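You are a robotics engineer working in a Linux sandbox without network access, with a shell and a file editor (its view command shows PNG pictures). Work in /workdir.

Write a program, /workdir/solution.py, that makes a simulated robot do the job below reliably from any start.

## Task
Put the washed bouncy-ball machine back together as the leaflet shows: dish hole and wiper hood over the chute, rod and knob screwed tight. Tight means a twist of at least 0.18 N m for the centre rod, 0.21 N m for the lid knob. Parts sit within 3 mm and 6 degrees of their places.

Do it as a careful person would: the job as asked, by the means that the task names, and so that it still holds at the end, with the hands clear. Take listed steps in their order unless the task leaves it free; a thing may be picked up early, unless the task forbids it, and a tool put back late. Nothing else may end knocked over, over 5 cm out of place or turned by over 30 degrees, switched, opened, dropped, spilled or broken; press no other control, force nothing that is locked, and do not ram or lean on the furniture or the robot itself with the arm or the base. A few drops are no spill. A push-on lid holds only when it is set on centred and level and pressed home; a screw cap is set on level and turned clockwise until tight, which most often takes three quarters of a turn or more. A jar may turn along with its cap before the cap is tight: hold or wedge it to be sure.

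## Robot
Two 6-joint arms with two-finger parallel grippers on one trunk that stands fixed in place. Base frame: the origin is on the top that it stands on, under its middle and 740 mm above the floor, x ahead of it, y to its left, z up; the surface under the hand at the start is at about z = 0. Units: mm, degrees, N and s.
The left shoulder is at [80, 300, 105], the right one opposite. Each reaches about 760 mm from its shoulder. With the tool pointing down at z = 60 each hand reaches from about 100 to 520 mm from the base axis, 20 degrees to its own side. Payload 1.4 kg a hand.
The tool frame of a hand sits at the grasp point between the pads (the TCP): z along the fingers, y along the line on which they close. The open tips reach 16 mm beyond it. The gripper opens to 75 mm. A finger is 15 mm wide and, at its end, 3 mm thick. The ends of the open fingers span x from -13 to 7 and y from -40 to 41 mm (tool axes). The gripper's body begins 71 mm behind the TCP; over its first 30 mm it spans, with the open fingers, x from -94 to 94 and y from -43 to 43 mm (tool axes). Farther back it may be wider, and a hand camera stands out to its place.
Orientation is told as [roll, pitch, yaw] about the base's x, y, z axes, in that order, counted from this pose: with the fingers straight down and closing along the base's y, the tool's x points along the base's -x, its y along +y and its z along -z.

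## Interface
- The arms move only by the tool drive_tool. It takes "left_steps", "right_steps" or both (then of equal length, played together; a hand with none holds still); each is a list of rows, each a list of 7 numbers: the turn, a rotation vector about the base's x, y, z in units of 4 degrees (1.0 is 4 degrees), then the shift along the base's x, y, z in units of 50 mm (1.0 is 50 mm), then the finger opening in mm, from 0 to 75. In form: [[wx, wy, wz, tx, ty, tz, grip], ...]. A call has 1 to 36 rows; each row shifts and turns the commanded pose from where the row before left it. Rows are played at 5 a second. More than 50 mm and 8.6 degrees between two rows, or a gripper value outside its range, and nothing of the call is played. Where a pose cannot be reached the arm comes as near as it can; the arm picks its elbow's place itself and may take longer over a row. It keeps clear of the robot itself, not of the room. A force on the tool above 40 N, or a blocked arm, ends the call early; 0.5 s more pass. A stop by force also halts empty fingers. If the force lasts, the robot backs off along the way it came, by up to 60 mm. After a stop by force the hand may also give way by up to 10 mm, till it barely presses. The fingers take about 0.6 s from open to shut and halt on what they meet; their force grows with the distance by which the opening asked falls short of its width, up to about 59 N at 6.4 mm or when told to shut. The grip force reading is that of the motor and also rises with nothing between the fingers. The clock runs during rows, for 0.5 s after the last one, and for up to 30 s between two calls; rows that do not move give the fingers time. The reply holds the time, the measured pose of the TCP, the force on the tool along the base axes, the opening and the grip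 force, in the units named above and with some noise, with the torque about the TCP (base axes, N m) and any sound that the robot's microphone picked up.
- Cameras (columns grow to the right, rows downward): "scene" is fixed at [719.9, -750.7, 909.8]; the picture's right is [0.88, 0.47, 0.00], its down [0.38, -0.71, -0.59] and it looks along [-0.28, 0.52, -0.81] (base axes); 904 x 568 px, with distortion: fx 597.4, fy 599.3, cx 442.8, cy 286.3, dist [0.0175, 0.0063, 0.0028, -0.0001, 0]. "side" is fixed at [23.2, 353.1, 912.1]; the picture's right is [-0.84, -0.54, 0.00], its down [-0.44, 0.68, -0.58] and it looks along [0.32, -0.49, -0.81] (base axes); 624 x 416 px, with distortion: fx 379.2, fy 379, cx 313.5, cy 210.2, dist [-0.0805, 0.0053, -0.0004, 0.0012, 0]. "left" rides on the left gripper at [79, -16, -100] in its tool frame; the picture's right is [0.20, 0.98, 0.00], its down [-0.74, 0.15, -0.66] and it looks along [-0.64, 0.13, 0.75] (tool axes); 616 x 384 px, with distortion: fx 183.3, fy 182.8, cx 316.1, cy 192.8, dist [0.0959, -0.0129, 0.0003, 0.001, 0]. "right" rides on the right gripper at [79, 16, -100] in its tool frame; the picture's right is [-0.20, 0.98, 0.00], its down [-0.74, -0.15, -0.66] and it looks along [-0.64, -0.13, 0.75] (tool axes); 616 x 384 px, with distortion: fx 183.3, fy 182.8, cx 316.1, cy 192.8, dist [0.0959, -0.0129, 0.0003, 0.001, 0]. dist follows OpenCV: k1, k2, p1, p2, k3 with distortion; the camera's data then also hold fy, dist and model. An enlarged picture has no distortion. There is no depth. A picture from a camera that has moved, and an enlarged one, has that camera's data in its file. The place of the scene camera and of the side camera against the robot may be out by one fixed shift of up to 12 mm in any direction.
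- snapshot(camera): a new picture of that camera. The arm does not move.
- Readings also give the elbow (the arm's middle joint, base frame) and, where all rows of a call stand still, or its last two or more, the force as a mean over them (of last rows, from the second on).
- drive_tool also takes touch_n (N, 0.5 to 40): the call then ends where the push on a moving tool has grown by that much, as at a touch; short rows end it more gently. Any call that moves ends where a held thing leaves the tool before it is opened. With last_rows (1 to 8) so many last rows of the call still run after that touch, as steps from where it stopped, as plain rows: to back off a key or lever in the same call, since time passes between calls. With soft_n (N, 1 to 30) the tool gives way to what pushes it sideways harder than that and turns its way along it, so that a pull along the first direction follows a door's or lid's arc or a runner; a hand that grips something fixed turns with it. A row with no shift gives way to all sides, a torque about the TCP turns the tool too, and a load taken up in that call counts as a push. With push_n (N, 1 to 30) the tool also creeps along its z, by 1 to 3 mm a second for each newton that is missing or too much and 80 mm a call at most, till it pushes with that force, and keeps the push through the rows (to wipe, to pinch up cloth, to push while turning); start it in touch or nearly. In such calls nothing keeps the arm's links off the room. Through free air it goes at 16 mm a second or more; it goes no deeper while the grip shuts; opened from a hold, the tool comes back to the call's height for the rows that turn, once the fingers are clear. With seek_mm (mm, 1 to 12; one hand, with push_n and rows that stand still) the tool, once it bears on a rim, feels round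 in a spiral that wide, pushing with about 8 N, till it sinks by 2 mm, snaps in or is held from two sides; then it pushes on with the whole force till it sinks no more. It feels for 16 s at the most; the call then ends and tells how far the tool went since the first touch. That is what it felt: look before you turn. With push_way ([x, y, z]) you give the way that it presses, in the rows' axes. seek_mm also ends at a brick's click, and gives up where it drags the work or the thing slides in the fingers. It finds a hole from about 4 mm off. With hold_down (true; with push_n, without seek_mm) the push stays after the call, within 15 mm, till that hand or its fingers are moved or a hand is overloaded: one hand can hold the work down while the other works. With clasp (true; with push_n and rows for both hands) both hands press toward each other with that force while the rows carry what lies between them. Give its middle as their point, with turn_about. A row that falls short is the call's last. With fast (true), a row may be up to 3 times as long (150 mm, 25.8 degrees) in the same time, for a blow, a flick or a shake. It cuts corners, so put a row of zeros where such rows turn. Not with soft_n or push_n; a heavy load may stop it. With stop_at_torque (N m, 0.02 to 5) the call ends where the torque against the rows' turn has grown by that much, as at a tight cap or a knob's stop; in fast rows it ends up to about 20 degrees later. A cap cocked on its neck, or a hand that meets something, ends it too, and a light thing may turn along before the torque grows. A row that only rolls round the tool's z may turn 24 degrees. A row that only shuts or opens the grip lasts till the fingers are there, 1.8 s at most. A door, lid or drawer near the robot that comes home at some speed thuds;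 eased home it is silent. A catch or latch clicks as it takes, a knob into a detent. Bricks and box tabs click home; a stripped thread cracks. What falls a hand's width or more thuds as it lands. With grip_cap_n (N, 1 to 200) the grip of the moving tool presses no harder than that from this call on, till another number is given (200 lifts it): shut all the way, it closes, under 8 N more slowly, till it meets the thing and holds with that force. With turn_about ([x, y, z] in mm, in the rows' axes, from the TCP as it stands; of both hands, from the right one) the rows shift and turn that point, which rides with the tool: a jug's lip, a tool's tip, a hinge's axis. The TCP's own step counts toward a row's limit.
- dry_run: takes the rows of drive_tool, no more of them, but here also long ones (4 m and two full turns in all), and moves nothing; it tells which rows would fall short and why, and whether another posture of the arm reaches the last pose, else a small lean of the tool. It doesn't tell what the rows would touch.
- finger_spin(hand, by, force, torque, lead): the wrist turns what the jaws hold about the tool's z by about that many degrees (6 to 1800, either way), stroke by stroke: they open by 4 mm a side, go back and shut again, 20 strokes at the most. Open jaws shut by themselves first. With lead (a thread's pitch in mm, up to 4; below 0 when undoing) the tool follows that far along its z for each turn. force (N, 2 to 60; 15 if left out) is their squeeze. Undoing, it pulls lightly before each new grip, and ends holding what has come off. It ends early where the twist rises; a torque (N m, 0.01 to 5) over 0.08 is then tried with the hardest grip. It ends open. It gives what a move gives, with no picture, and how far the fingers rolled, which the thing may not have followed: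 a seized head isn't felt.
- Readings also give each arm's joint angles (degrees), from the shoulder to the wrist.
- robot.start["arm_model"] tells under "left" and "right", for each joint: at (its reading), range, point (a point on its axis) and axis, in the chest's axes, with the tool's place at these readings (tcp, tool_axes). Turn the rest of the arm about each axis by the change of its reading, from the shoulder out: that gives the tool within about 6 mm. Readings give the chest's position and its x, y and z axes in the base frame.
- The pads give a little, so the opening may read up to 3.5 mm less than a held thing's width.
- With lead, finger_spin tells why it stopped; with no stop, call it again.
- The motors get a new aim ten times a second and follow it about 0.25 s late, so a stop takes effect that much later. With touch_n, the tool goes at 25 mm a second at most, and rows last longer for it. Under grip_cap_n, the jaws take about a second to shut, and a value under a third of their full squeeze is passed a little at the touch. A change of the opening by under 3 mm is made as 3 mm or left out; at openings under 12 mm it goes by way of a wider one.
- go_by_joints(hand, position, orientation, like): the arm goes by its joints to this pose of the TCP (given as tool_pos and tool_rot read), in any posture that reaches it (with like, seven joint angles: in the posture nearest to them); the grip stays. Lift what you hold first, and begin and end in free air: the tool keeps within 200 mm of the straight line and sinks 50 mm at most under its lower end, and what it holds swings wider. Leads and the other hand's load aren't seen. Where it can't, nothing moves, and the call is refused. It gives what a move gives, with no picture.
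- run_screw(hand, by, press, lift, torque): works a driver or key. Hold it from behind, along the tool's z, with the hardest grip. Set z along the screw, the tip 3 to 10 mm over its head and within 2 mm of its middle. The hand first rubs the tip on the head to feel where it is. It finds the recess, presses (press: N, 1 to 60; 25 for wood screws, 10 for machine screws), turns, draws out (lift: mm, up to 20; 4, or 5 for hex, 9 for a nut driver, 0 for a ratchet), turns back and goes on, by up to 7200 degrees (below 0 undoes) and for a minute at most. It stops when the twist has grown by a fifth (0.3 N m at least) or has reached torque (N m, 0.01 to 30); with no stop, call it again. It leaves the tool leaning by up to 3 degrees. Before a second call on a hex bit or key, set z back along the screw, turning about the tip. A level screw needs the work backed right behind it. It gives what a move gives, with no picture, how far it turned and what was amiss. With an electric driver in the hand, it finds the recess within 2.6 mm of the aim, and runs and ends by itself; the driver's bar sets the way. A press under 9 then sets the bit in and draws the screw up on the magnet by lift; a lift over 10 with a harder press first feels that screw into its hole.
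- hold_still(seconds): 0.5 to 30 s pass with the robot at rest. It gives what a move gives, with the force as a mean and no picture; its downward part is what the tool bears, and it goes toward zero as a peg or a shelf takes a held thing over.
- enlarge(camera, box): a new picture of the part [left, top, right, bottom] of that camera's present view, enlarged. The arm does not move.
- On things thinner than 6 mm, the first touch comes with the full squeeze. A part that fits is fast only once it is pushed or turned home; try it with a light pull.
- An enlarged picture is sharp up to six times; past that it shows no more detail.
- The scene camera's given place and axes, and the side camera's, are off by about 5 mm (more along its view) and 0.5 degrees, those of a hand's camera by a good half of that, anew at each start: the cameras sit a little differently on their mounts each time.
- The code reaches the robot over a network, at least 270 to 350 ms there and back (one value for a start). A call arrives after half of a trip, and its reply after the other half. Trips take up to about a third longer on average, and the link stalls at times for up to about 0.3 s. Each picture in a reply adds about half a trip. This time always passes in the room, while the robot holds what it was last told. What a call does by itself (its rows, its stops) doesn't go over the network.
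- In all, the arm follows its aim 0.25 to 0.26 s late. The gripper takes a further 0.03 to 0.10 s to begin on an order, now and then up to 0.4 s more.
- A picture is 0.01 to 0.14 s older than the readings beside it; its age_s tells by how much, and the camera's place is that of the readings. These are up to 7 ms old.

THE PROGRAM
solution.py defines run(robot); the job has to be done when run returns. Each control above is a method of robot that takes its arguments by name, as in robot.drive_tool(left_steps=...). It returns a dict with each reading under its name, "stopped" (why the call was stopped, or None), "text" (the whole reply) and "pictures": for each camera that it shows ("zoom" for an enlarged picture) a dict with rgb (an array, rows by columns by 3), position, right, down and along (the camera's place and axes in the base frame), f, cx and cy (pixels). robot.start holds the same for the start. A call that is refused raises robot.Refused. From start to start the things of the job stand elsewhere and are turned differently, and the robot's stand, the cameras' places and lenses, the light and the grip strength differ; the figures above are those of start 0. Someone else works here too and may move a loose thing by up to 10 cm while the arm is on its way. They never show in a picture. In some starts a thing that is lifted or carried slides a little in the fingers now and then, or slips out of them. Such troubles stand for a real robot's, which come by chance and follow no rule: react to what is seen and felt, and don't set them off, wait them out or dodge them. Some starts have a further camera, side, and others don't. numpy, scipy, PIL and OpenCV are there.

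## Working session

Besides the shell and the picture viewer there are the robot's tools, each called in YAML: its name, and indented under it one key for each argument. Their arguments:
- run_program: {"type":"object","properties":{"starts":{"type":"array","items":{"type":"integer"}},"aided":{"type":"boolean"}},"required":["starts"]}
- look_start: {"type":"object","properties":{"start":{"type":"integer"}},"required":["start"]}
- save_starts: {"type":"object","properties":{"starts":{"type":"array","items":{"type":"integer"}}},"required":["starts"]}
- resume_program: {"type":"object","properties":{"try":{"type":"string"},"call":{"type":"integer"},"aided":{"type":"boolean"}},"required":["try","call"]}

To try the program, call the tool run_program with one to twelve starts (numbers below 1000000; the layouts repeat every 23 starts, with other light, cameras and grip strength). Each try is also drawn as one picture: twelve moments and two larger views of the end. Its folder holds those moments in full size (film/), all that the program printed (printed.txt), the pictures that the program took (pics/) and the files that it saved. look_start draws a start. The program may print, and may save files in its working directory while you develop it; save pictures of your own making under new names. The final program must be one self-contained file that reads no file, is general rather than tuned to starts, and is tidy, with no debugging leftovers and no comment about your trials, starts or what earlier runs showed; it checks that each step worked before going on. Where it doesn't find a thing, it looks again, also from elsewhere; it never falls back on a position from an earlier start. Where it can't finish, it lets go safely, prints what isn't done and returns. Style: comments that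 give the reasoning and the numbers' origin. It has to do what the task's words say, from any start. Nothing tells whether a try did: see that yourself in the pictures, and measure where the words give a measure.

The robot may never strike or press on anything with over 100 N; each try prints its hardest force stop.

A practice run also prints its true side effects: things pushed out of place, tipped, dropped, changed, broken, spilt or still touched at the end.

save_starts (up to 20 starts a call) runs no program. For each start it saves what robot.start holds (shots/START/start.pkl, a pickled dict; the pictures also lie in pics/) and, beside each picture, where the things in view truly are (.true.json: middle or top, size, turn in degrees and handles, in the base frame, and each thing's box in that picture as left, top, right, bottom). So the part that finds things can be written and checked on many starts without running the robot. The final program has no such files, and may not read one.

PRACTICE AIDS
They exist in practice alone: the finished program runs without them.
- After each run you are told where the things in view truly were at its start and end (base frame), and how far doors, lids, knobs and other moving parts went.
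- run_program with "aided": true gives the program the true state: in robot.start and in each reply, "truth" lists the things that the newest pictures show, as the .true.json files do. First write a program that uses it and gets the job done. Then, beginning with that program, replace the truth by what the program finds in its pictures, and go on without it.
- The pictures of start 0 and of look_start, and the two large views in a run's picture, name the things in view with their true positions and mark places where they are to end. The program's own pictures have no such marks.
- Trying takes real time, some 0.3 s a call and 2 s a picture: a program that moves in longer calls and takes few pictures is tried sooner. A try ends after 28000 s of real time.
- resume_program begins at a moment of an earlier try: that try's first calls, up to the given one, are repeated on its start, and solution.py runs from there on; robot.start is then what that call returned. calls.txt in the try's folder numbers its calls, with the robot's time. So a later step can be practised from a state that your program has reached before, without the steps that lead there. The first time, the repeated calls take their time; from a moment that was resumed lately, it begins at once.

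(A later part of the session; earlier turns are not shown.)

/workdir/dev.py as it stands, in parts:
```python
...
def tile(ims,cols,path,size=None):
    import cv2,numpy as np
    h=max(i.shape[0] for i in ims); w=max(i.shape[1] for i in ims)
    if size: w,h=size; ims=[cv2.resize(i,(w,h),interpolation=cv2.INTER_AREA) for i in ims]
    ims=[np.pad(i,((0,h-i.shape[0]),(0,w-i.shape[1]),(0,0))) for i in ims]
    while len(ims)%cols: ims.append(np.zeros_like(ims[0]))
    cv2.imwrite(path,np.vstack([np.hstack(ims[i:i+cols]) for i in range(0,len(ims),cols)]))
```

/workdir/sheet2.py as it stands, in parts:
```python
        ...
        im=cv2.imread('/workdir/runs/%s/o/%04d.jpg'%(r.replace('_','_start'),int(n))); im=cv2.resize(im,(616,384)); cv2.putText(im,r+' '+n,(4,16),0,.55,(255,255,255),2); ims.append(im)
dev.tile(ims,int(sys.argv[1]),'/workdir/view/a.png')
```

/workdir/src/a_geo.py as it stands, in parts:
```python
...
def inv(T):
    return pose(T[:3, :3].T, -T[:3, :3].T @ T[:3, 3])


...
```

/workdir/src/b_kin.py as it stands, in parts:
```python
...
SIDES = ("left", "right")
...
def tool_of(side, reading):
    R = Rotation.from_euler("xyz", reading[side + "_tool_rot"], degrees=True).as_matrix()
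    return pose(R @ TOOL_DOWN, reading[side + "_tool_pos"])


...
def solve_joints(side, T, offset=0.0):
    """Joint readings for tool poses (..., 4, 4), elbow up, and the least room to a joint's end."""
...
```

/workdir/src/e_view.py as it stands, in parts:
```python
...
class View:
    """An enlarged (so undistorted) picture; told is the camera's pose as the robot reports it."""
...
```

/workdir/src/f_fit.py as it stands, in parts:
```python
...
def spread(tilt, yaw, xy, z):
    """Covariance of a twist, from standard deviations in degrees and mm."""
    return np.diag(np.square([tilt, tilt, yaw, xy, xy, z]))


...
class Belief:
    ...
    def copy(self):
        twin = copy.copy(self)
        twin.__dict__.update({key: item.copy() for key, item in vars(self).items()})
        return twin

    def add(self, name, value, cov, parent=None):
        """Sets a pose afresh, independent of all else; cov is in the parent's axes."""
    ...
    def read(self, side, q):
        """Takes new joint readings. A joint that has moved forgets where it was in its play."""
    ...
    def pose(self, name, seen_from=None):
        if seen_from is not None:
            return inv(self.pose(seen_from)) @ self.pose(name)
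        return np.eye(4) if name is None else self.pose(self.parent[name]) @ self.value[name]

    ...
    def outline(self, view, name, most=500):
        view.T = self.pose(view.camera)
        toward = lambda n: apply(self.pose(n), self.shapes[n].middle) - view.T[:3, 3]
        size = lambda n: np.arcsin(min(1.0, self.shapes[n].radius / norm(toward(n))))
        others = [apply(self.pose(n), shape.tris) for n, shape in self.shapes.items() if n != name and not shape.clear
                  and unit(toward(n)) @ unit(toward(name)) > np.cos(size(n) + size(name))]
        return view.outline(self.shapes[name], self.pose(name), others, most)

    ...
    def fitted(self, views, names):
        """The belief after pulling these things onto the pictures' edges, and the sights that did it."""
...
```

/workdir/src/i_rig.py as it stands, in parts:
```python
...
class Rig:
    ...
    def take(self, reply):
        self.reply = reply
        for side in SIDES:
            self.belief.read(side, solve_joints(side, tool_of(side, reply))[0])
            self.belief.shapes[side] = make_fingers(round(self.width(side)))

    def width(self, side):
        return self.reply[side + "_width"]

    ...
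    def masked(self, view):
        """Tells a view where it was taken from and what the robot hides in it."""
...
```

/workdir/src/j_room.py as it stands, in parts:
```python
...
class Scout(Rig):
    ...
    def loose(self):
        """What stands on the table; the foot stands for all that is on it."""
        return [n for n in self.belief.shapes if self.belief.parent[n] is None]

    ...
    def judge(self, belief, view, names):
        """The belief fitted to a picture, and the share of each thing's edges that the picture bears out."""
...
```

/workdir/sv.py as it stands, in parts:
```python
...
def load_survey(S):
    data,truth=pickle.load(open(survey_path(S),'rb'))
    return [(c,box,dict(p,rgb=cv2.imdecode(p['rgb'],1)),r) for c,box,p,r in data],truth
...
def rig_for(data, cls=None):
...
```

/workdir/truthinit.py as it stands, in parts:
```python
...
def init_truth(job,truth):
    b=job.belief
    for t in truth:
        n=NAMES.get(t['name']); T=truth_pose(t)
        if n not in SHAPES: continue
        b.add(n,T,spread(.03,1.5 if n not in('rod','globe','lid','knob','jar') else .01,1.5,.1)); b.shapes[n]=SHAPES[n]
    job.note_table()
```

```bash
cd /workdir; cat sv.py dev.py ed.py plantest.py pt.py mock.py replay.py; python3 - <<'E'
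import json
print(open('/workdir/shots/0/pics/000_scene.true.json').read()[:3000] if __import__('os').path.exists('/workdir/shots/0/pics/000_scene.true.json') else __import__('os').listdir('/workdir/shots/0'))
E
```

```text
"""Offline access to the saved survey pictures."""
exec(open('/workdir/replay.py').read())
def survey_path(S): return 'runs/0%d_start%d/survey.pkl'%(18 if S<35 else 22,S)
def load_survey(S):
    data,truth=pickle.load(open(survey_path(S),'rb'))
    return [(c,box,dict(p,rgb=cv2.imdecode(p['rgb'],1)),r) for c,box,p,r in data],truth
class R: pass
def rig_for(data, cls=None):
    c,box,p,r=data[0]
    R.start=dict(r,pictures={})
    for c,box,p,r in data:
        if c not in R.start['pictures']: R.start['pictures'][c]=p
    j=(cls or Scout)(R)
    for c,box,p,r in data:
        if c in SIDES and box[0]==0 and box[2]>600: j.belief.add(c+' eye',inv(tool_of(c,r))@View(c,p).told,spread(.2,.2,3.2,3.2),c)
    return j
import glob,pickle,json,sys,os
def load(*names):
    src=''.join(open('/workdir/src/'+f).read() for f in sorted(os.listdir('/workdir/src')) if f[0] in names and f.endswith('.py'))
    return src
def draw(view,items,scale=1,crop=None,gain=1.0):
    import cv2,numpy as np
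    im=np.clip(view.rgb[...,::-1]*float(gain),0,255).astype(np.uint8)
    if scale!=1: im=cv2.resize(im,None,fx=scale,fy=scale,interpolation=cv2.INTER_CUBIC)
    for X,col in items:
        uv,_=view.project(X)
        for u in (uv+0.5)*scale-0.5:
            if abs(u).max()<5000: cv2.circle(im,(int(u[0]*16),int(u[1]*16)),10,col,-1,cv2.LINE_AA,4)
    return im
def tile(ims,cols,path,size=None):
    import cv2,numpy as np
    h=max(i.shape[0] for i in ims); w=max(i.shape[1] for i in ims)
    if size: w,h=size; ims=[cv2.resize(i,(w,h),interpolation=cv2.INTER_AREA) for i in ims]
    ims=[np.pad(i,((0,h-i.shape[0]),(0,w-i.shape[1]),(0,0))) for i in ims]
    while len(ims)%cols: ims.append(np.zeros_like(ims[0]))
    cv2.imwrite(path,np.vstack([np.hstack(ims[i:i+cols]) for i in range(0,len(ims),cols)]))
def sub(p,*pairs):
    s=open('/workdir/src/'+p+'.py').read()
    for a,b in zip(pairs[::2],pairs[1::2]):
        assert s.count(a)==1,(p,a,s.count(a))
        s=s.replace(a,b)
    open('/workdir/src/'+p+'.py','w').write(s)
def between(p,a,b,new):
    s=open('/workdir/src/'+p+'.py').read(); i=s.index(a); k=s.index(b,i) if b else len(s)
    open('/workdir/src/'+p+'.py','w').write(s[:i]+new+s[k:])
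import dev,pickle,json,glob,time,os
exec(dev.load(*'abcdefghijklmnop')); exec(open('truthinit.py').read())
np.set_printoptions(precision=2,suppress=True,linewidth=200)
class R: pass
for S in eval(os.environ.get('S','range(23)')):
    r=R(); r.start=pickle.load(open(f'shots/{S}/start.pkl','rb'))
    tr={}
    for f in glob.glob(f'shots/{S}/pics/*.true.json'):
        for t in json.load(open(f))['things']: tr[t['name']]=t
    j=Job(r); init_truth(j,tr.values()); line='%2d'%S; t=time.time()
    for n,p in list(PARTS.items())[1:]:
        if os.environ.get('N') and n not in os.environ['N']: j.belief.add(n,raised(p.seat,-p.thread),spread(1,1,1,1),'foot'); j.machine.append(n); continue
        if n not in j.belief.at: line+=' %s:??'%n[:3]; continue
        line+=' %s:'%n[:3]
        for k in range(3):
            try: leg=j.plan(p)
            except Trouble:
                th=j.things([n]); c=lambda s:min(v.min() for v in s.costs().values())
                line+='--(%.0f,%.0f)'%(c(j.stand(p,j.belief.pose(n),th)),c(j.seat_stand(p,j.belief.pose('foot'),th))); break
            line+='%s%d'%(leg.side[0],leg.grasp.lean)
            if leg.spot is None: break
            j.belief.value[n]=leg.spot; line+='>'
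        j.belief.add(n,raised(p.seat,-p.thread),spread(1,1,1,1),'foot'); j.machine.append(n)
        if p.tight:
            try: sw,leg=j.plan_screw(p); line+='[%d%s%d]'%(sw,leg.side[0],leg.grasp.lean)
            except Trouble: line+='[--]'
    print(line,round(time.time()-t),flush=True)
import dev,pickle,json,glob,time,os
exec(dev.load(*'abcdefghijklmnop')); exec(open('truthinit.py').read())
np.set_printoptions(precision=1,suppress=True,linewidth=200)
class R: pass
def job_at(S,name=None):
    r=R(); r.start=pickle.load(open(f'shots/{S}/start.pkl','rb'))
    tr={t['name']:t for f in glob.glob(f'shots/{S}/pics/*.true.json') for t in json.load(open(f))['things']}
    j=Job(r); init_truth(j,tr.values())
    for n,p in list(PARTS.items())[1:]:
        if n==name or name is None: break
        j.belief.add(n,p.seat,spread(1,1,1,1),'foot'); j.machine.append(n)
    return j
def desc(g): return '(%.0f,%.0f,z%g b%.0f l%d)'%(*(g.T[:2,3]+9*g.T[:2,2]),g.low,np.degrees(np.arctan2(g.T[1,1],g.T[0,1])),g.lean)
def why(j,st,side,g,k):
    sp=st.space(side,getattr(st.part.grasps[g],st.opening)); q=st.q[side][g,k]; full=sp.things; out={}
    sp.things={}; out['self/table']=sp.gap(q).min()
    for n in full:
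        sp.things={n:full[n]}; d=sp.gap(q).min()
        if d<out['self/table']: out[n]=d
    sp.things=full
    return {n:round(d) for n,d in out.items() if d<=2}
def show(S,name,which='both'):
    j=job_at(S,name); p=PARTS[name]; th=j.things([name]); print('==',S,name,j.belief.pose(name)[:2,3],round(yaw_of(j.belief.pose(name))),'foot',j.belief.pose('foot')[:2,3],round(yaw_of(j.belief.pose('foot'))),'spots',len(j.free_spots(p,th)))
    for lab,st in (('here',j.stand(p,j.belief.pose(name),th)),('seat',j.seat_stand(p,j.belief.pose('foot'),th))):
        if which not in('both',lab): continue
        ok=[(round(c,1),s[0]+desc(p.grasps[g])) for s,cs in st.costs().items() for g,c in enumerate(cs) if np.isfinite(c)]
        print(lab,len(ok),*[o[1] for o in sorted(ok)[:9]])
        if not ok:
            bad=[(s[0]+desc(p.grasps[g]),why(j,st,s,g,k)) for s in SIDES for g,k in zip(*np.nonzero(np.isfinite(st.bound[s])))]
            for b in sorted(bad,key=lambda b:-min(b[1].values()))[:5]: print('    ',*b)
"""Crash test: python3 mock.py START  -- runs solution.py against a perfect blind robot."""
import sys,os,pickle,json,glob,numpy as np
os.makedirs('/tmp/mock',exist_ok=True); os.chdir('/tmp/mock')
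G={'__name__':'solution'}; exec(compile(open('/workdir/solution.py').read(),'solution.py','exec'),G)
S=int(sys.argv[1])
class Robot:
    class Refused(Exception): pass
    def __init__(s):
        s.start=pickle.load(open(f'/workdir/shots/{S}/start.pkl','rb')); tr={}
        for f in glob.glob(f'/workdir/shots/{S}/pics/*.true.json'):
            for t in json.load(open(f))['things']: tr[t['name']]=t
        s.start['truth']=list(tr.values()); s.r={k:v for k,v in s.start.items() if k not in('pictures','truth')}; s.r.update(stopped=None,text='')
        s.T={x:G['tool_of'](x,s.r) for x in G['SIDES']}
        s.told={c:G['View'](c,p).told for c,p in s.start['pictures'].items()}
        s.m={x:G['inv'](s.T[x])@s.told[x] for x in G['SIDES']}
    def drive_tool(s,**k):
        for x in G['SIDES']:
            rows=k.get(x+'_steps')
            if not rows: continue
            assert len(rows)<=36
            for r in rows:
                d=np.array(r[:6])*[4,4,4,50,50,50]
                assert np.linalg.norm(d[:3])<8.6 and np.linalg.norm(d[3:])<50,d
                s.T[x]=G['twisted'](s.T[x],d,s.T[x][:3,3]+k.get('turn_about',0))
            s.r[x+'_tool_pos']=list(s.T[x][:3,3].round(1)); s.r[x+'_tool_rot']=list(G['Rotation'].from_matrix(s.T[x][:3,:3]@G['TOOL_DOWN']).as_euler('xyz',degrees=True).round(1))
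            s.r[x+'_width']=rows[-1][6] or G['HELD'][0]; s.r['t']+=len(rows)/5+.8
        return dict(s.r)
    def hold_still(s,**k): return dict(s.r)
    def enlarge(s,camera,box):
        p=s.start['pictures'][camera]; T=s.T[camera]@s.m[camera] if camera in s.m else s.told[camera]
        h,w=p['rgb'].shape[:2]; z=w/(box[2]-box[0]); assert box[2]>box[0] and box[3]>box[1] and box[0]>=0 and box[2]<=w and box[3]<=h,box
        return {'pictures':{'zoom':dict(rgb=np.full((h,w,3),128,np.uint8),f=p['f']*z,cx=(p['cx']-box[0])*z,cy=(p['cy']-box[1])*z,position=T[:3,3],right=T[:3,0],down=T[:3,1],along=T[:3,2])},'text':''}
G['HELD']=[0]
_pick=G['Job'].pick
def pick(self,leg,*a,**k):
    G['HELD'][0]=leg.grasp.width-1; return _pick(self,leg,*a,**k)
G['Job'].pick=pick
G['SAVE']['pics']=False
G['SEEN']=G['SURE']=-1
G['run'](Robot())
"""Offline: redo saved `see` calls.  from replay import *"""
import dev,pickle,glob,time,os,sys
exec(dev.load(*'abcdefghijklmnop')); exec(open('/workdir/truthinit.py').read())
_s=open('/workdir/dbg.py').read(); exec(_s[_s.index('class _P('):_s.index('def load_state')])
np.set_printoptions(precision=2,suppress=True,linewidth=200)
def load_see(path):
    b,views,names,truth=undumb(pickle.load(open(path,'rb')))
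    b.shapes={n:SHAPES.get(n,s) for n,s in b.shapes.items()}
    for s in SIDES:
        w=b.shapes[s].high[1]*2-60; b.shapes[s]=make_fingers(round(w))
    out=[]
    for d in views:
        v=object.__new__(View); v.__dict__.update(d); v.fields={}
        v.smooth=cv2.GaussianBlur(v.rgb.astype(np.float32)+25,(0,0),0.9); out.append(v)
    return b,out,names,truth
def overlay(v,beliefs,names):
    im=v.rgb[...,::-1].copy()
    for b,col in zip(beliefs,((0,0,255),(0,255,255),(255,255,0))):
        for n in names:
            pts,_=b.outline(v,n,300)
            for u in v.project(apply(b.pose(n),pts))[0]: cv2.circle(im,(int(u[0]*16),int(u[1]*16)),9,col,-1,cv2.LINE_AA,4)
    return im
{"time_s": 0.0, "things": [{"name": "machine foot", "centre": [286.0, -188.0, 82.0], "size": [140.0, 156.0, 164.0], "yaw": -118.0, "tilt": 0, "foot_top_z": [0.0, 164.0], "box": [327, 220, 401, 316]}, {"name": "coin cup", "centre": [470.0, -169.0, 18.0], "size": [56.0, 28.0, 36.0], "yaw": 143.0, "tilt": 0, "foot_top_z": [0.0, 36.0], "box": [457, 293, 483, 316]}, {"name": "ball chute", "centre": [107.0, 50.0, 17.0], "size": [38.0, 64.0, 33.0], "yaw": 13.0, "tilt": 0, "foot_top_z": [0.0, 33.0], "box": [357, 143, 379, 162]}, {"name": "machine body", "centre": [481.0, 120.0, 50.0], "size": [112.0, 112.0, 100.0], "yaw": 76.0, "tilt": 0, "foot_top_z": [0.0, 100.0], "box": [498, 142, 582, 232]}, {"name": "coin mechanism", "centre": [367.0, -2.0, 27.0], "size": [62.0, 40.0, 54.0], "yaw": 115.0, "tilt": 0, "foot_top_z": [0.0, 54.0], "box": [450, 193, 471, 233]}, {"name": "hopper dish", "centre": [238.0, 179.0, 19.0], "size": [124.0, 124.0, 38.0], "yaw": 71.0, "tilt": 0, "foot_top_z": [0.0, 38.0], "box": [407, 119, 485, 174]}, {"name": "pocket wheel", "centre": [403.0, -331.0, 12.0], "size": [102.0, 102.0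, 24.0], "yaw": -37.0, "tilt": 0, "foot_top_z": [0.0, 25.0], "box": [362, 325, 422, 381]}, {"name": "wiper plate", "centre": [510.0, -249.0, 12.0], "size": [44.0, 89.0, 23.0], "yaw": -28.0, "tilt": 0, "foot_top_z": [0.0, 23.0], "box": [443, 325, 492, 364]}, {"name": "clear globe", "centre": [682.0, -430.0, 50.0], "size": [114.0, 114.0, 100.0], "yaw": -133.0, "tilt": 0, "foot_top_z": [0.0, 100.0], "box": [479, 418, 566, 521]}, {"name": "machine lid", "centre": [516.0, -527.0, 16.0], "size": [123.0, 123.0, 32.0], "yaw": -61.0, "tilt": 0, "foot_top_z": [0.0, 32.0], "box": [347, 445, 431, 530]}, {"name": "centre rod", "centre": [643.0, -337.0, 58.0], "size": [26.0, 26.0, 115.0], "yaw": -29.0, "tilt": 0, "foot_top_z": [0.0, 115.0], "box": [509, 384, 528, 427]}, {"name": "lid knob", "centre": [579.0, -350.0, 10.0], "size": [32.0, 32.0, 20.0], "yaw": -34.0, "tilt": 0, "foot_top_z": [0.0, 20.0], "box": [469, 395, 489, 416]}, {"name": "sealed jar of bouncy balls", "centre": [346.0, 389.0, 61.0], "size": [94.0, 94.0, 122.0], "yaw": -45.0, "tilt": 0, "foot_top_z": [0.0, 122.0], "box": [508, 55, 549, 125]}]}
```

View /workdir/start0/pics/000_scene.png

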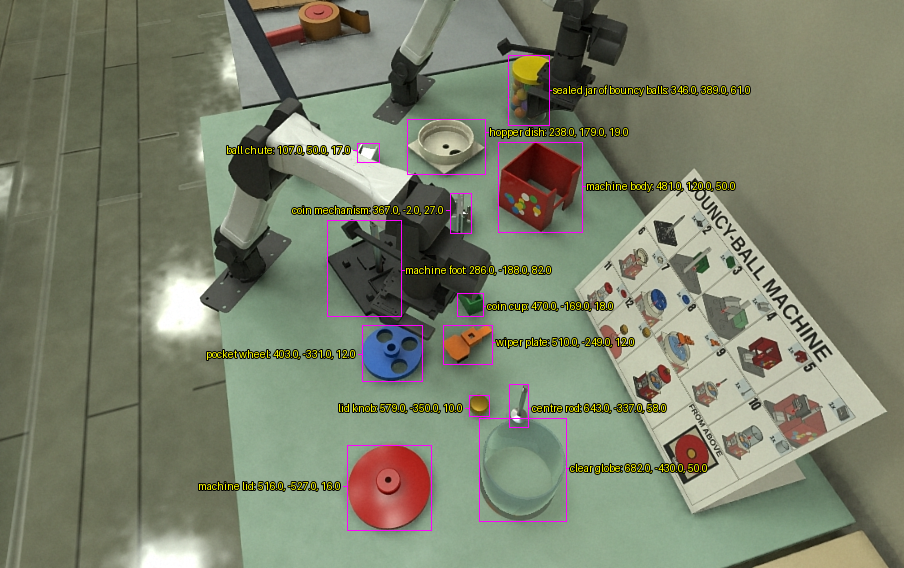

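```bash
cd /workdir; cat > /tmp/t.py <<'E'
exec(open('sv.py').read())
ims=[]
for S in range(23,46):
    data,truth=load_survey(S)
    cams=[(c,p) for c,b,p,r in data if c not in SIDES and b[0]==0 and b[1]==0 and b[2]>=p['rgb'].shape[1]-1]
    print(S,[(c,p['rgb'].shape[:2],round(p['f']),np.round(p['position']).astype(int).tolist()) for c,p in cams])
    im=cams[0][1]['rgb'][...,::-1].copy(); cv2.putText(im,str(S),(10,50),0,1.8,(0,0,255),4); ims.append(im)
dev.tile(ims[:12],3,'view/a.png',(660,415)); dev.tile(ims[12:],3,'view/b.png',(660,415))
E
python3 - < /tmp/t.py
```

```text
23 [('scene', (571, 904), 629, [686, -951, 720]), ('side', (414, 624), 495, [927, -1529, 1132])]
24 [('scene', (571, 904), 775, [-378, -736, 941]), ('side', (414, 624), 495, [635, -620, 1233])]
25 [('scene', (571, 904), 775, [-432, -615, 663]), ('side', (414, 624), 362, [-88, -265, 1095])]
26 [('scene', (571, 904), 525, [-149, 655, 812]), ('side', (414, 624), 495, [-436, -1056, 1338])]
27 [('scene', (571, 904), 574, [88, 450, 1015]), ('side', (414, 624), 391, [-150, -309, 1168])]
28 [('scene', (571, 904), 578, [131, -761, 982]), ('side', (414, 624), 364, [632, 344, 924])]
29 [('scene', (571, 904), 775, [-132, -610, 1251]), ('side', (414, 624), 362, [594, 522, 968])]
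30 [('scene', (571, 904), 775, [-143, -605, 1144]), ('side', (414, 624), 495, [-241, 810, 1144])]
31 [('scene', (571, 904), 613, [-28, 344, 962]), ('side', (414, 624), 495, [-225, 750, 1560])]
32 [('scene', (571, 904), 775, [-352, 722, 1141]), ('side', (414, 624), 323, [532, 672, 862])]
33 [('scene', (571, 904), 775, [-538, 663, 1005]), ('side', (414, 624), 495, [-1178, 1196, 1386])]
34 [('scene', (571, 904), 775, [-196, -1028, 1173]), ('side', (414, 624), 382, [-251, 372, 850])]
35 [('scene', (571, 904), 775, [-496, -1376, 1108]), ('side', (414, 624), 383, [126, -933, 718])]
36 [('scene', (571, 904), 651, [-140, -396, 888]), ('side', (414, 624), 495, [-427, -833, 1426])]
37 [('scene', (571, 904), 619, [589, 592, 854]), ('side', (414, 624), 429, [16, -105, 1140])]
38 [('scene', (571, 904), 559, [713, -734, 928]), ('side', (414, 624), 495, [-694, -17, 1508])]
39 [('scene', (571, 904), 775, [-856, -1142, 1056]), ('side', (414, 624), 410, [-371, -716, 674])]
40 [('scene', (571, 904), 775, [-320, 948, 840]), ('side', (414, 624), 433, [3, -189, 1114])]
41 [('scene', (571, 904), 604, [192, -1004, 820]), ('side', (414, 624), 363, [99, 497, 887])]
42 [('scene', (571, 904), 748, [-180, 340, 849]), ('side', (414, 624), 495, [-535, 733, 1380])]
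43 [('scene', (571, 904), 652, [645, 590, 1252]), ('side', (414, 624), 423, [-137, -478, 1411])]
44 [('scene', (571, 904), 551, [497, 564, 835]), ('side', (414, 624), 358, [33, -783, 845])]
45 [('scene', (571, 904), 635, [467, 968, 652]), ('side', (414, 624), 495, [-1007, 2241, 1581])]
```

View /workdir/view/a.png

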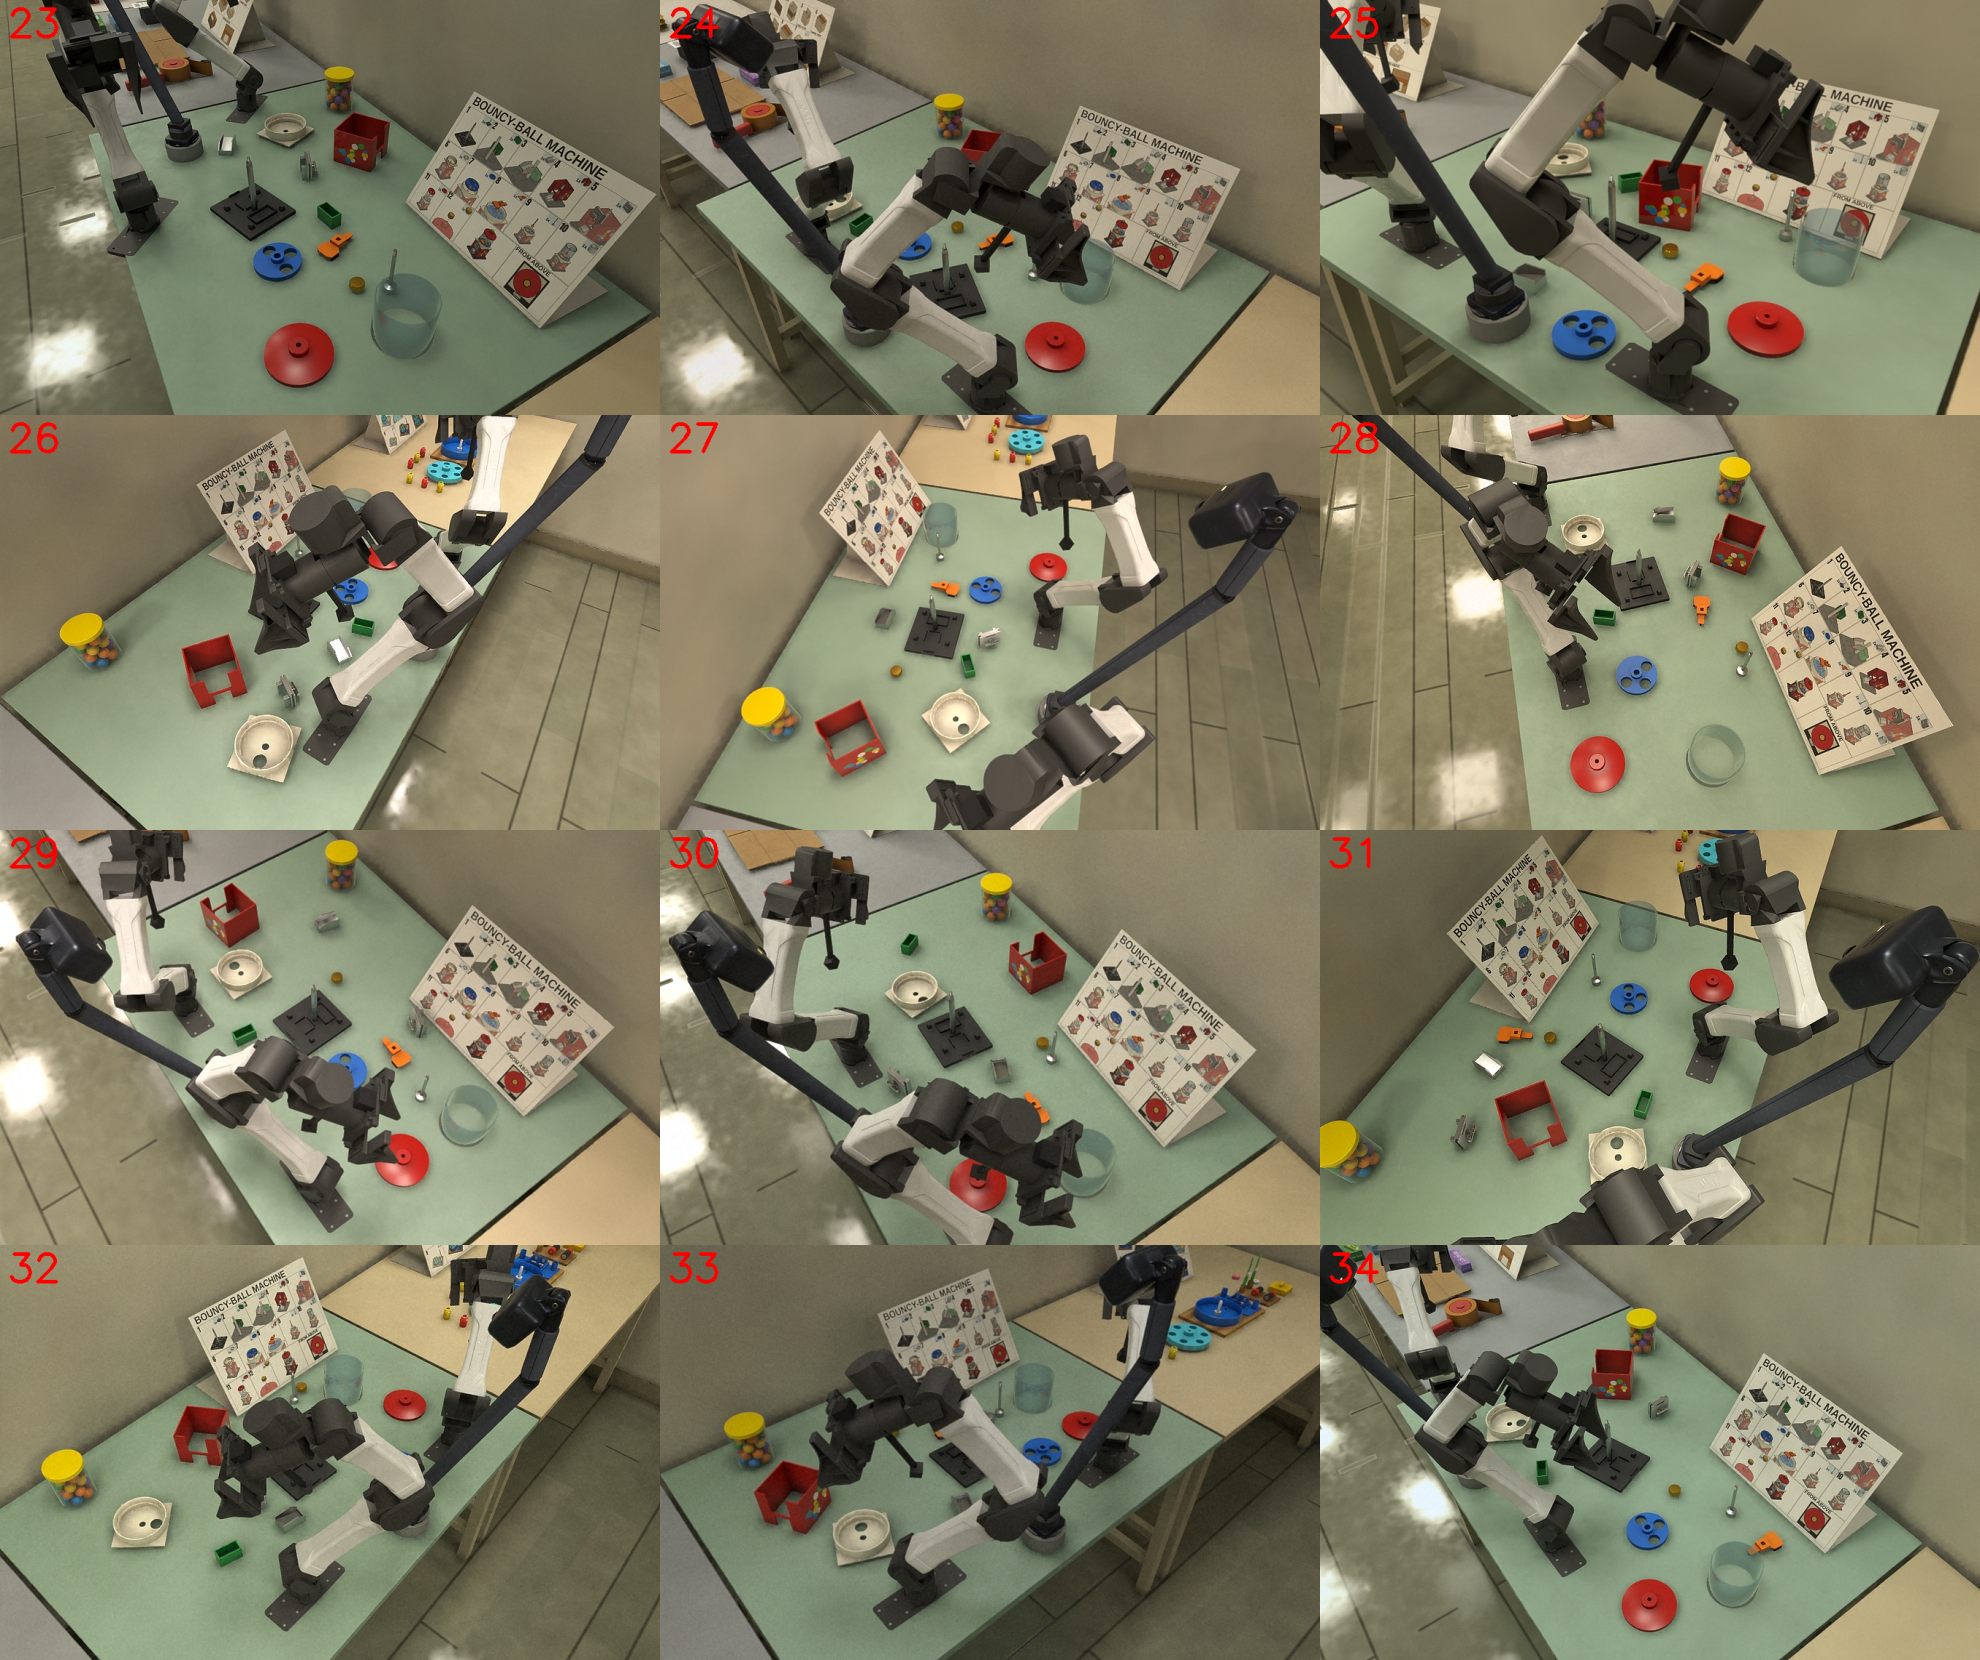

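```bash
cd /workdir; cat > /tmp/t.py <<'E'
exec(open('sv.py').read())
ims=[]
for S in (36,38,41):
    data,truth=load_survey(S)
    cams=[(c,p) for c,b,p,r in data if c in SIDES and b[0]==0 and b[1]==0 and b[2]>=p['rgb'].shape[1]-1]
    print(S,[(c,p['rgb'].shape[:2],round(p['f']),np.round(p['position']).astype(int).tolist(),np.round(p['along'],2).tolist()) for c,p in cams])
    for c,p in cams:
        im=p['rgb'][::-1,::-1,::-1].copy(); cv2.putText(im,str(S)+c,(10,30),0,1,(0,0,255),2); ims.append(im)
dev.tile(ims,3,'view/a.png')
E
python3 - < /tmp/t.py
```

```text
36 [('left', (385, 616), 198, [149, 368, 327], [0.57, 0.75, -0.34]), ('left', (385, 616), 198, [175, 284, 330], [0.92, 0.13, -0.36]), ('left', (385, 616), 198, [120, 203, 327], [0.7, -0.63, -0.35]), ('right', (385, 616), 198, [150, -370, 331], [0.56, -0.76, -0.34]), ('right', (385, 616), 198, [174, -283, 328], [0.92, -0.13, -0.36]), ('right', (385, 616), 198, [123, -202, 329], [0.7, 0.62, -0.35])]
38 [('left', (385, 616), 198, [153, 370, 328], [0.55, 0.76, -0.34]), ('left', (385, 616), 198, [175, 284, 326], [0.93, 0.13, -0.34]), ('left', (385, 616), 198, [121, 203, 326], [0.7, -0.63, -0.34]), ('right', (385, 616), 198, [152, -369, 328], [0.56, -0.75, -0.35]), ('right', (385, 616), 198, [174, -282, 329], [0.93, -0.14, -0.35]), ('right', (385, 616), 198, [120, -200, 328], [0.7, 0.63, -0.34])]
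41 [('left', (385, 616), 198, [152, 370, 328], [0.57, 0.74, -0.35]), ('left', (385, 616), 198, [175, 284, 329], [0.92, 0.13, -0.36]), ('left', (385, 616), 198, [121, 202, 329], [0.7, -0.62, -0.35]), ('right', (385, 616), 198, [151, -368, 328], [0.55, -0.76, -0.34]), ('right', (385, 616), 198, [174, -284, 328], [0.93, -0.14, -0.34]), ('right', (385, 616), 198, [121, -201, 329], [0.7, 0.63, -0.35])]
```

View /workdir/view/a.png

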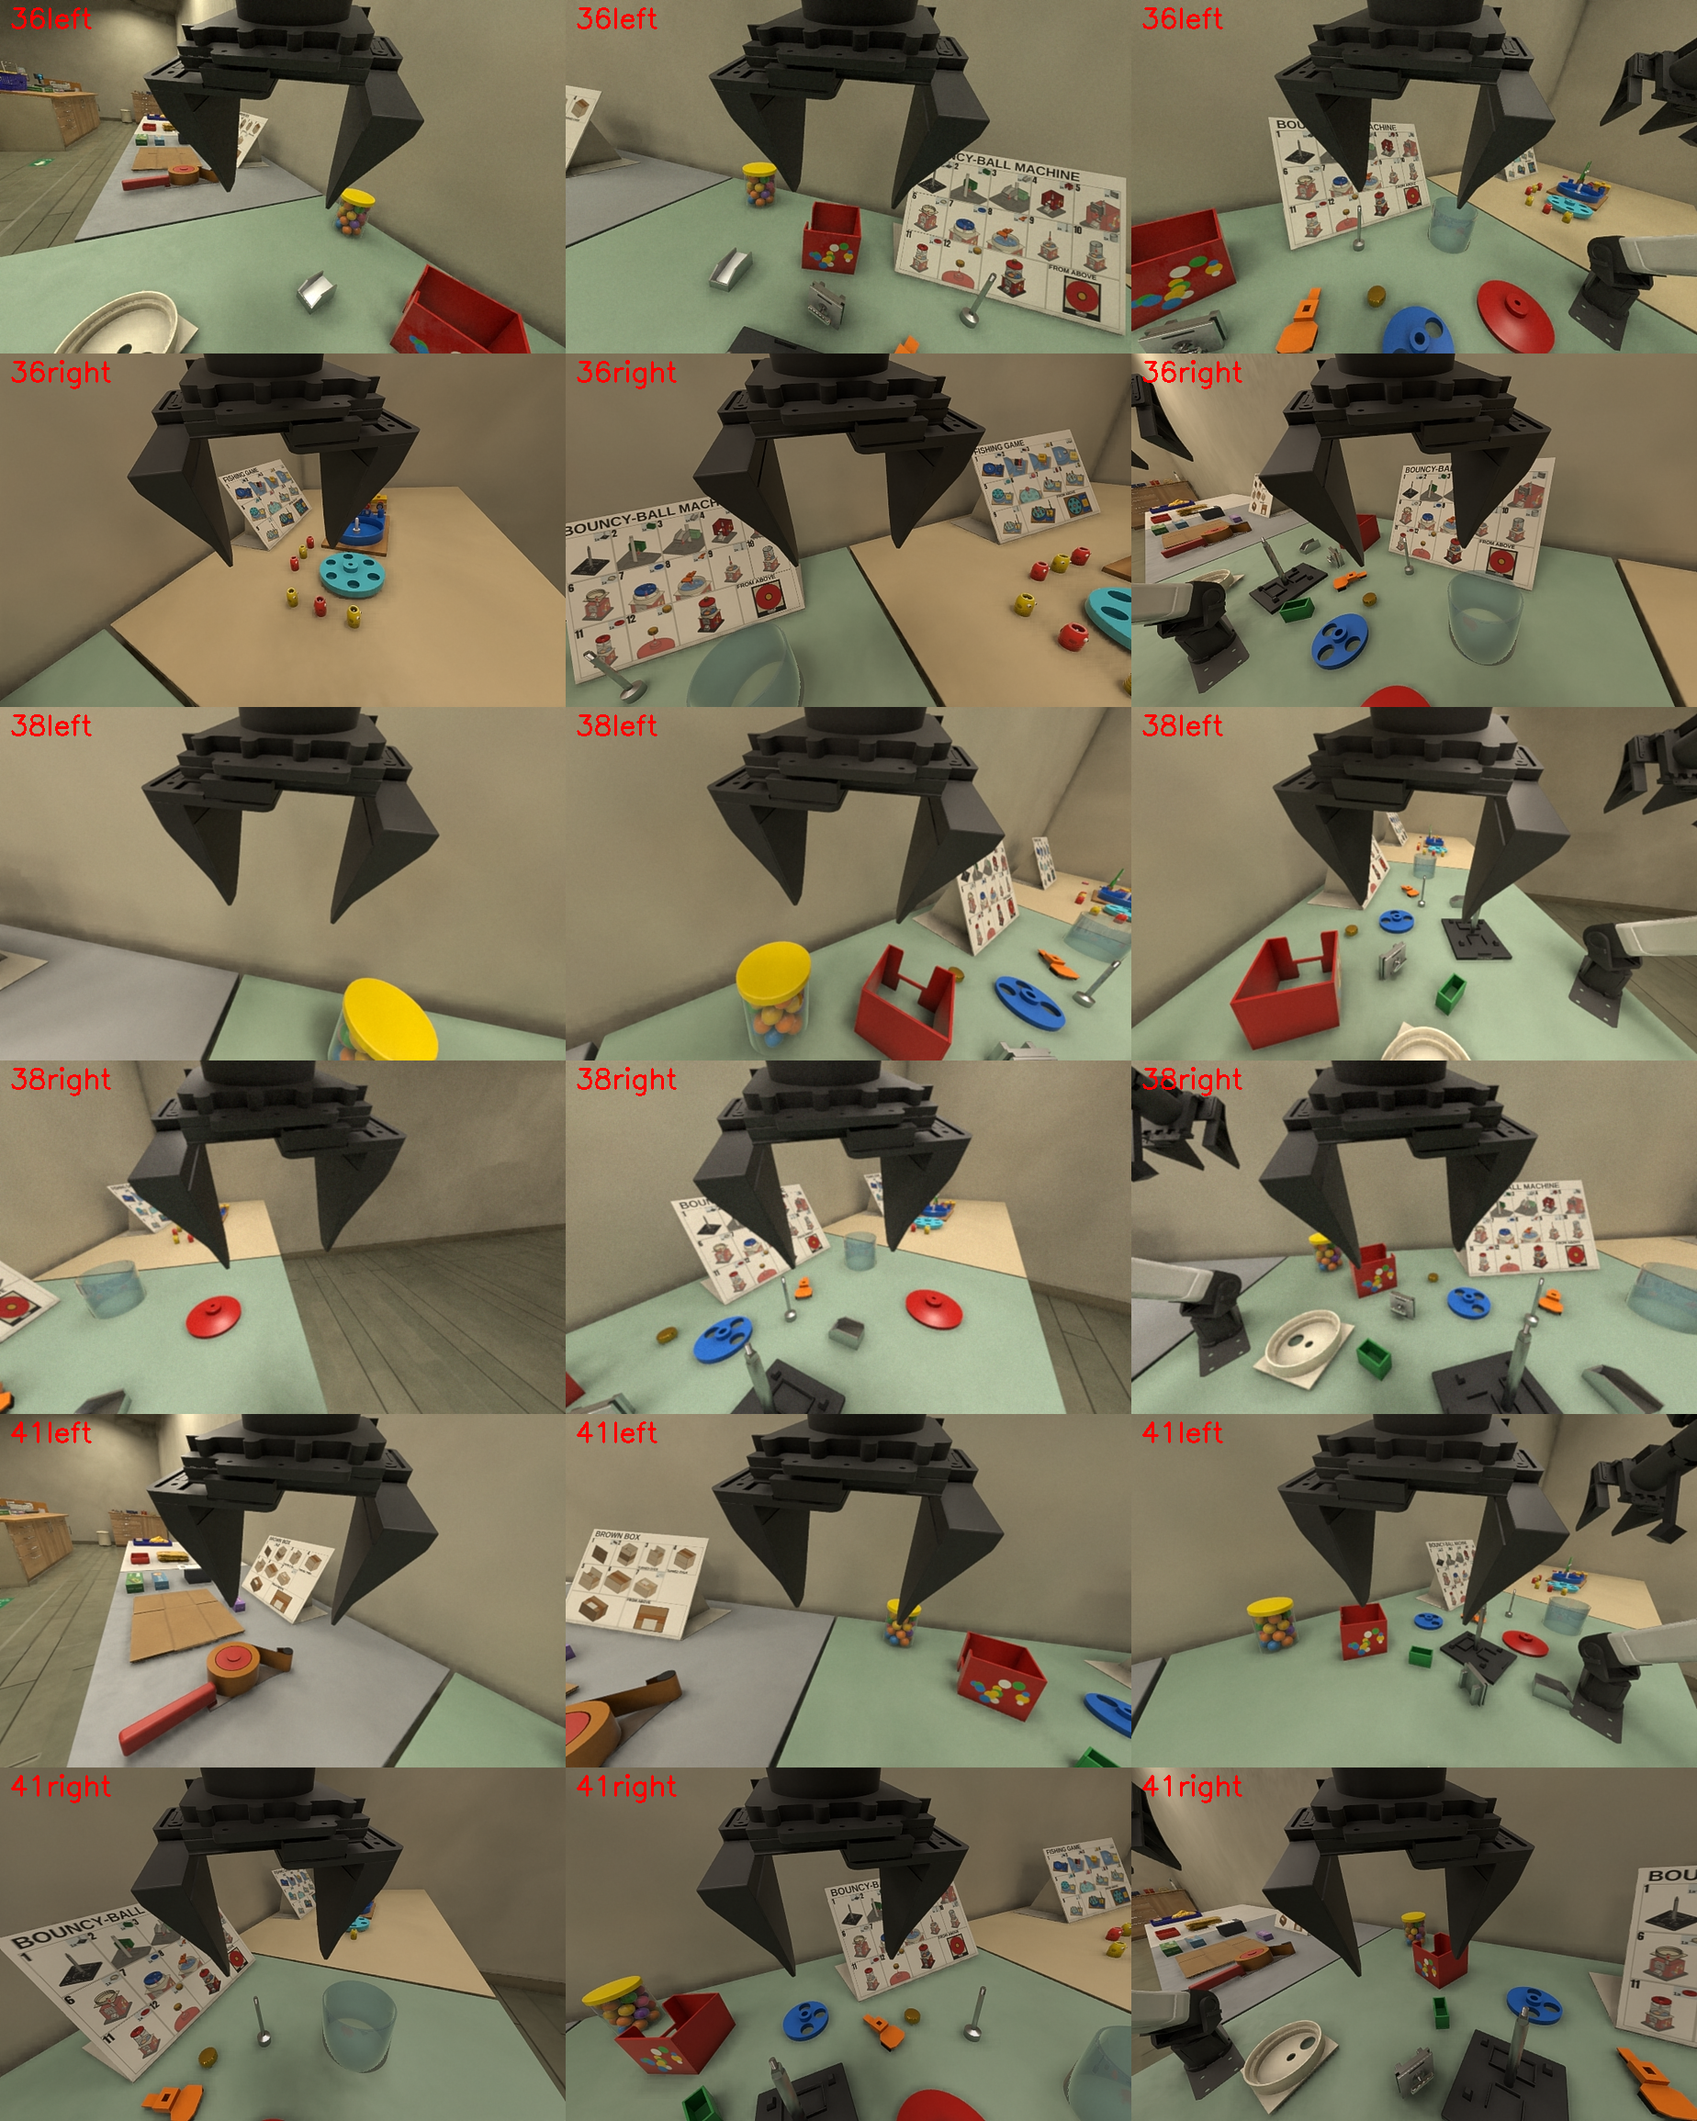

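```bash
cd /workdir; cat > /tmp/lab.py <<'E'
exec(open('sv.py').read())
out={}
for S in eval(os.environ['S']):
    data,truth=load_survey(S)
    j=rig_for(data); init_truth(j,truth.values()); line='%d'%S
    whole=[(i,c,p,r) for i,(c,b,p,r) in enumerate(data) if b[0]==0 and b[1]==0 and b[2]>=p['rgb'].shape[1]-1]
    order=[w for w in whole if w[1] not in SIDES]+[w for w in whole if w[1] in SIDES][::-1]
    for i,c,p,r in order:
        j.take(r); v=View(c+' eye',p)
        if c in SIDES:
            m=j.mounts[c]; 
            if not m: m.append(inv(tool_of(c,r))@v.told); j.belief.add(c+' eye',m[0],spread(.2,.2,3.2,3.2),c)
            j.belief.read(c,solve_joints(c,v.told@inv(m[0]))[0])
        v=j.masked(v)
        names=sorted(j.loose(),key=lambda n:-len(j.belief.outline(v,n,200)[0]))
        trial,sc=j.judge(j.belief,v,names)
        good=[n for n in sc if sc[n]>.55]
        if len(good)>=2: j.belief=j.belief.fitted([v],good)[0]
        v=j.masked(v)
        line+=' %s%d/%d'%(c[0],len(good),len(sc))
        out[S,i]=dict(T=j.belief.pose(c+' eye'),good=good,n=len(sc),poses={n:j.belief.pose(n) for n in j.belief.shapes},arms=v.arms,width={s:j.width(s) for s in SIDES})
    print(line,flush=True)
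pickle.dump(out,open('/tmp/lab_%s.pkl'%os.environ['K'],'wb'))
E
(S='range(23,35)' K=a python3 - < /tmp/lab.py > /tmp/a.txt 2>&1 &  S='range(35,46)' K=b python3 - < /tmp/lab.py > /tmp/b.txt 2>&1; wait); cat /tmp/a.txt /tmp/b.txt
```

```text
23 s12/13 s12/13 r12/12 r10/10 r5/5 l11/11 l6/8 l1/1
24 s11/12 s13/14 r11/13 r6/7 r1/1 l11/11 l6/6 l0/2
25 s14/14 s11/13 r11/12 r6/6 r3/3 l12/13 l4/5 l1/2
26 s11/11 s12/13 r12/13 r6/6 r2/2 l10/11 l4/5 l1/2
27 s14/14 s12/13 r8/9 r9/10 r5/5 l12/13 l4/6 l1/2
28 s13/14 s14/14 r8/9 r9/10 r1/5 l12/13 l4/5 l0/0
29 s13/14 s13/14 r12/13 r6/6 r0/2 l11/11 l7/8 l3/3
30 s11/12 s10/11 r11/13 r5/5 r1/1 l10/10 l8/9 l3/4
31 s14/14 s13/14 r8/10 r10/11 r5/5 l11/13 l6/7 l0/1
32 s13/13 s14/14 r10/12 r5/5 r0/1 l10/12 l7/8 l1/2
33 s13/14 s10/12 r9/11 r7/8 r2/2 l11/13 l4/6 l1/2
34 s12/13 s9/13 r6/7 r10/10 r5/5 l11/14 l3/4 l0/0
35 s13/13 s13/14 r9/10 r8/8 r4/4 l12/12 l4/6 l1/1
36 s12/13 s10/11 r13/13 r3/3 r0/0 l9/9 l7/7 l3/3
37 s13/13 s13/14 r12/14 r9/9 r0/2 l13/13 l7/8 l1/2
38 s13/14 s13/14 r11/13 r11/11 r5/5 l13/13 l9/9 l1/1
39 s14/14 s13/14 r9/10 r8/10 r3/3 l12/14 l6/7 l1/2
40 s12/13 s13/14 r11/12 r7/7 r2/2 l11/12 l5/7 l1/2
41 s13/14 s12/14 r8/9 r10/11 r5/5 l11/13 l4/5 l0/1
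42 s12/12 s11/12 r10/11 r8/9 r4/4 l12/13 l5/6 l1/1
43 s13/14 s12/13 r7/9 r8/9 r0/3 l10/13 l6/8 l1/2
44 s14/14 s13/14 r9/11 r11/12 r5/5 l13/14 l6/7 l0/2
45 s14/14 s9/13 r13/13 r5/5 r1/1 l9/9 l7/9 l0/2
```

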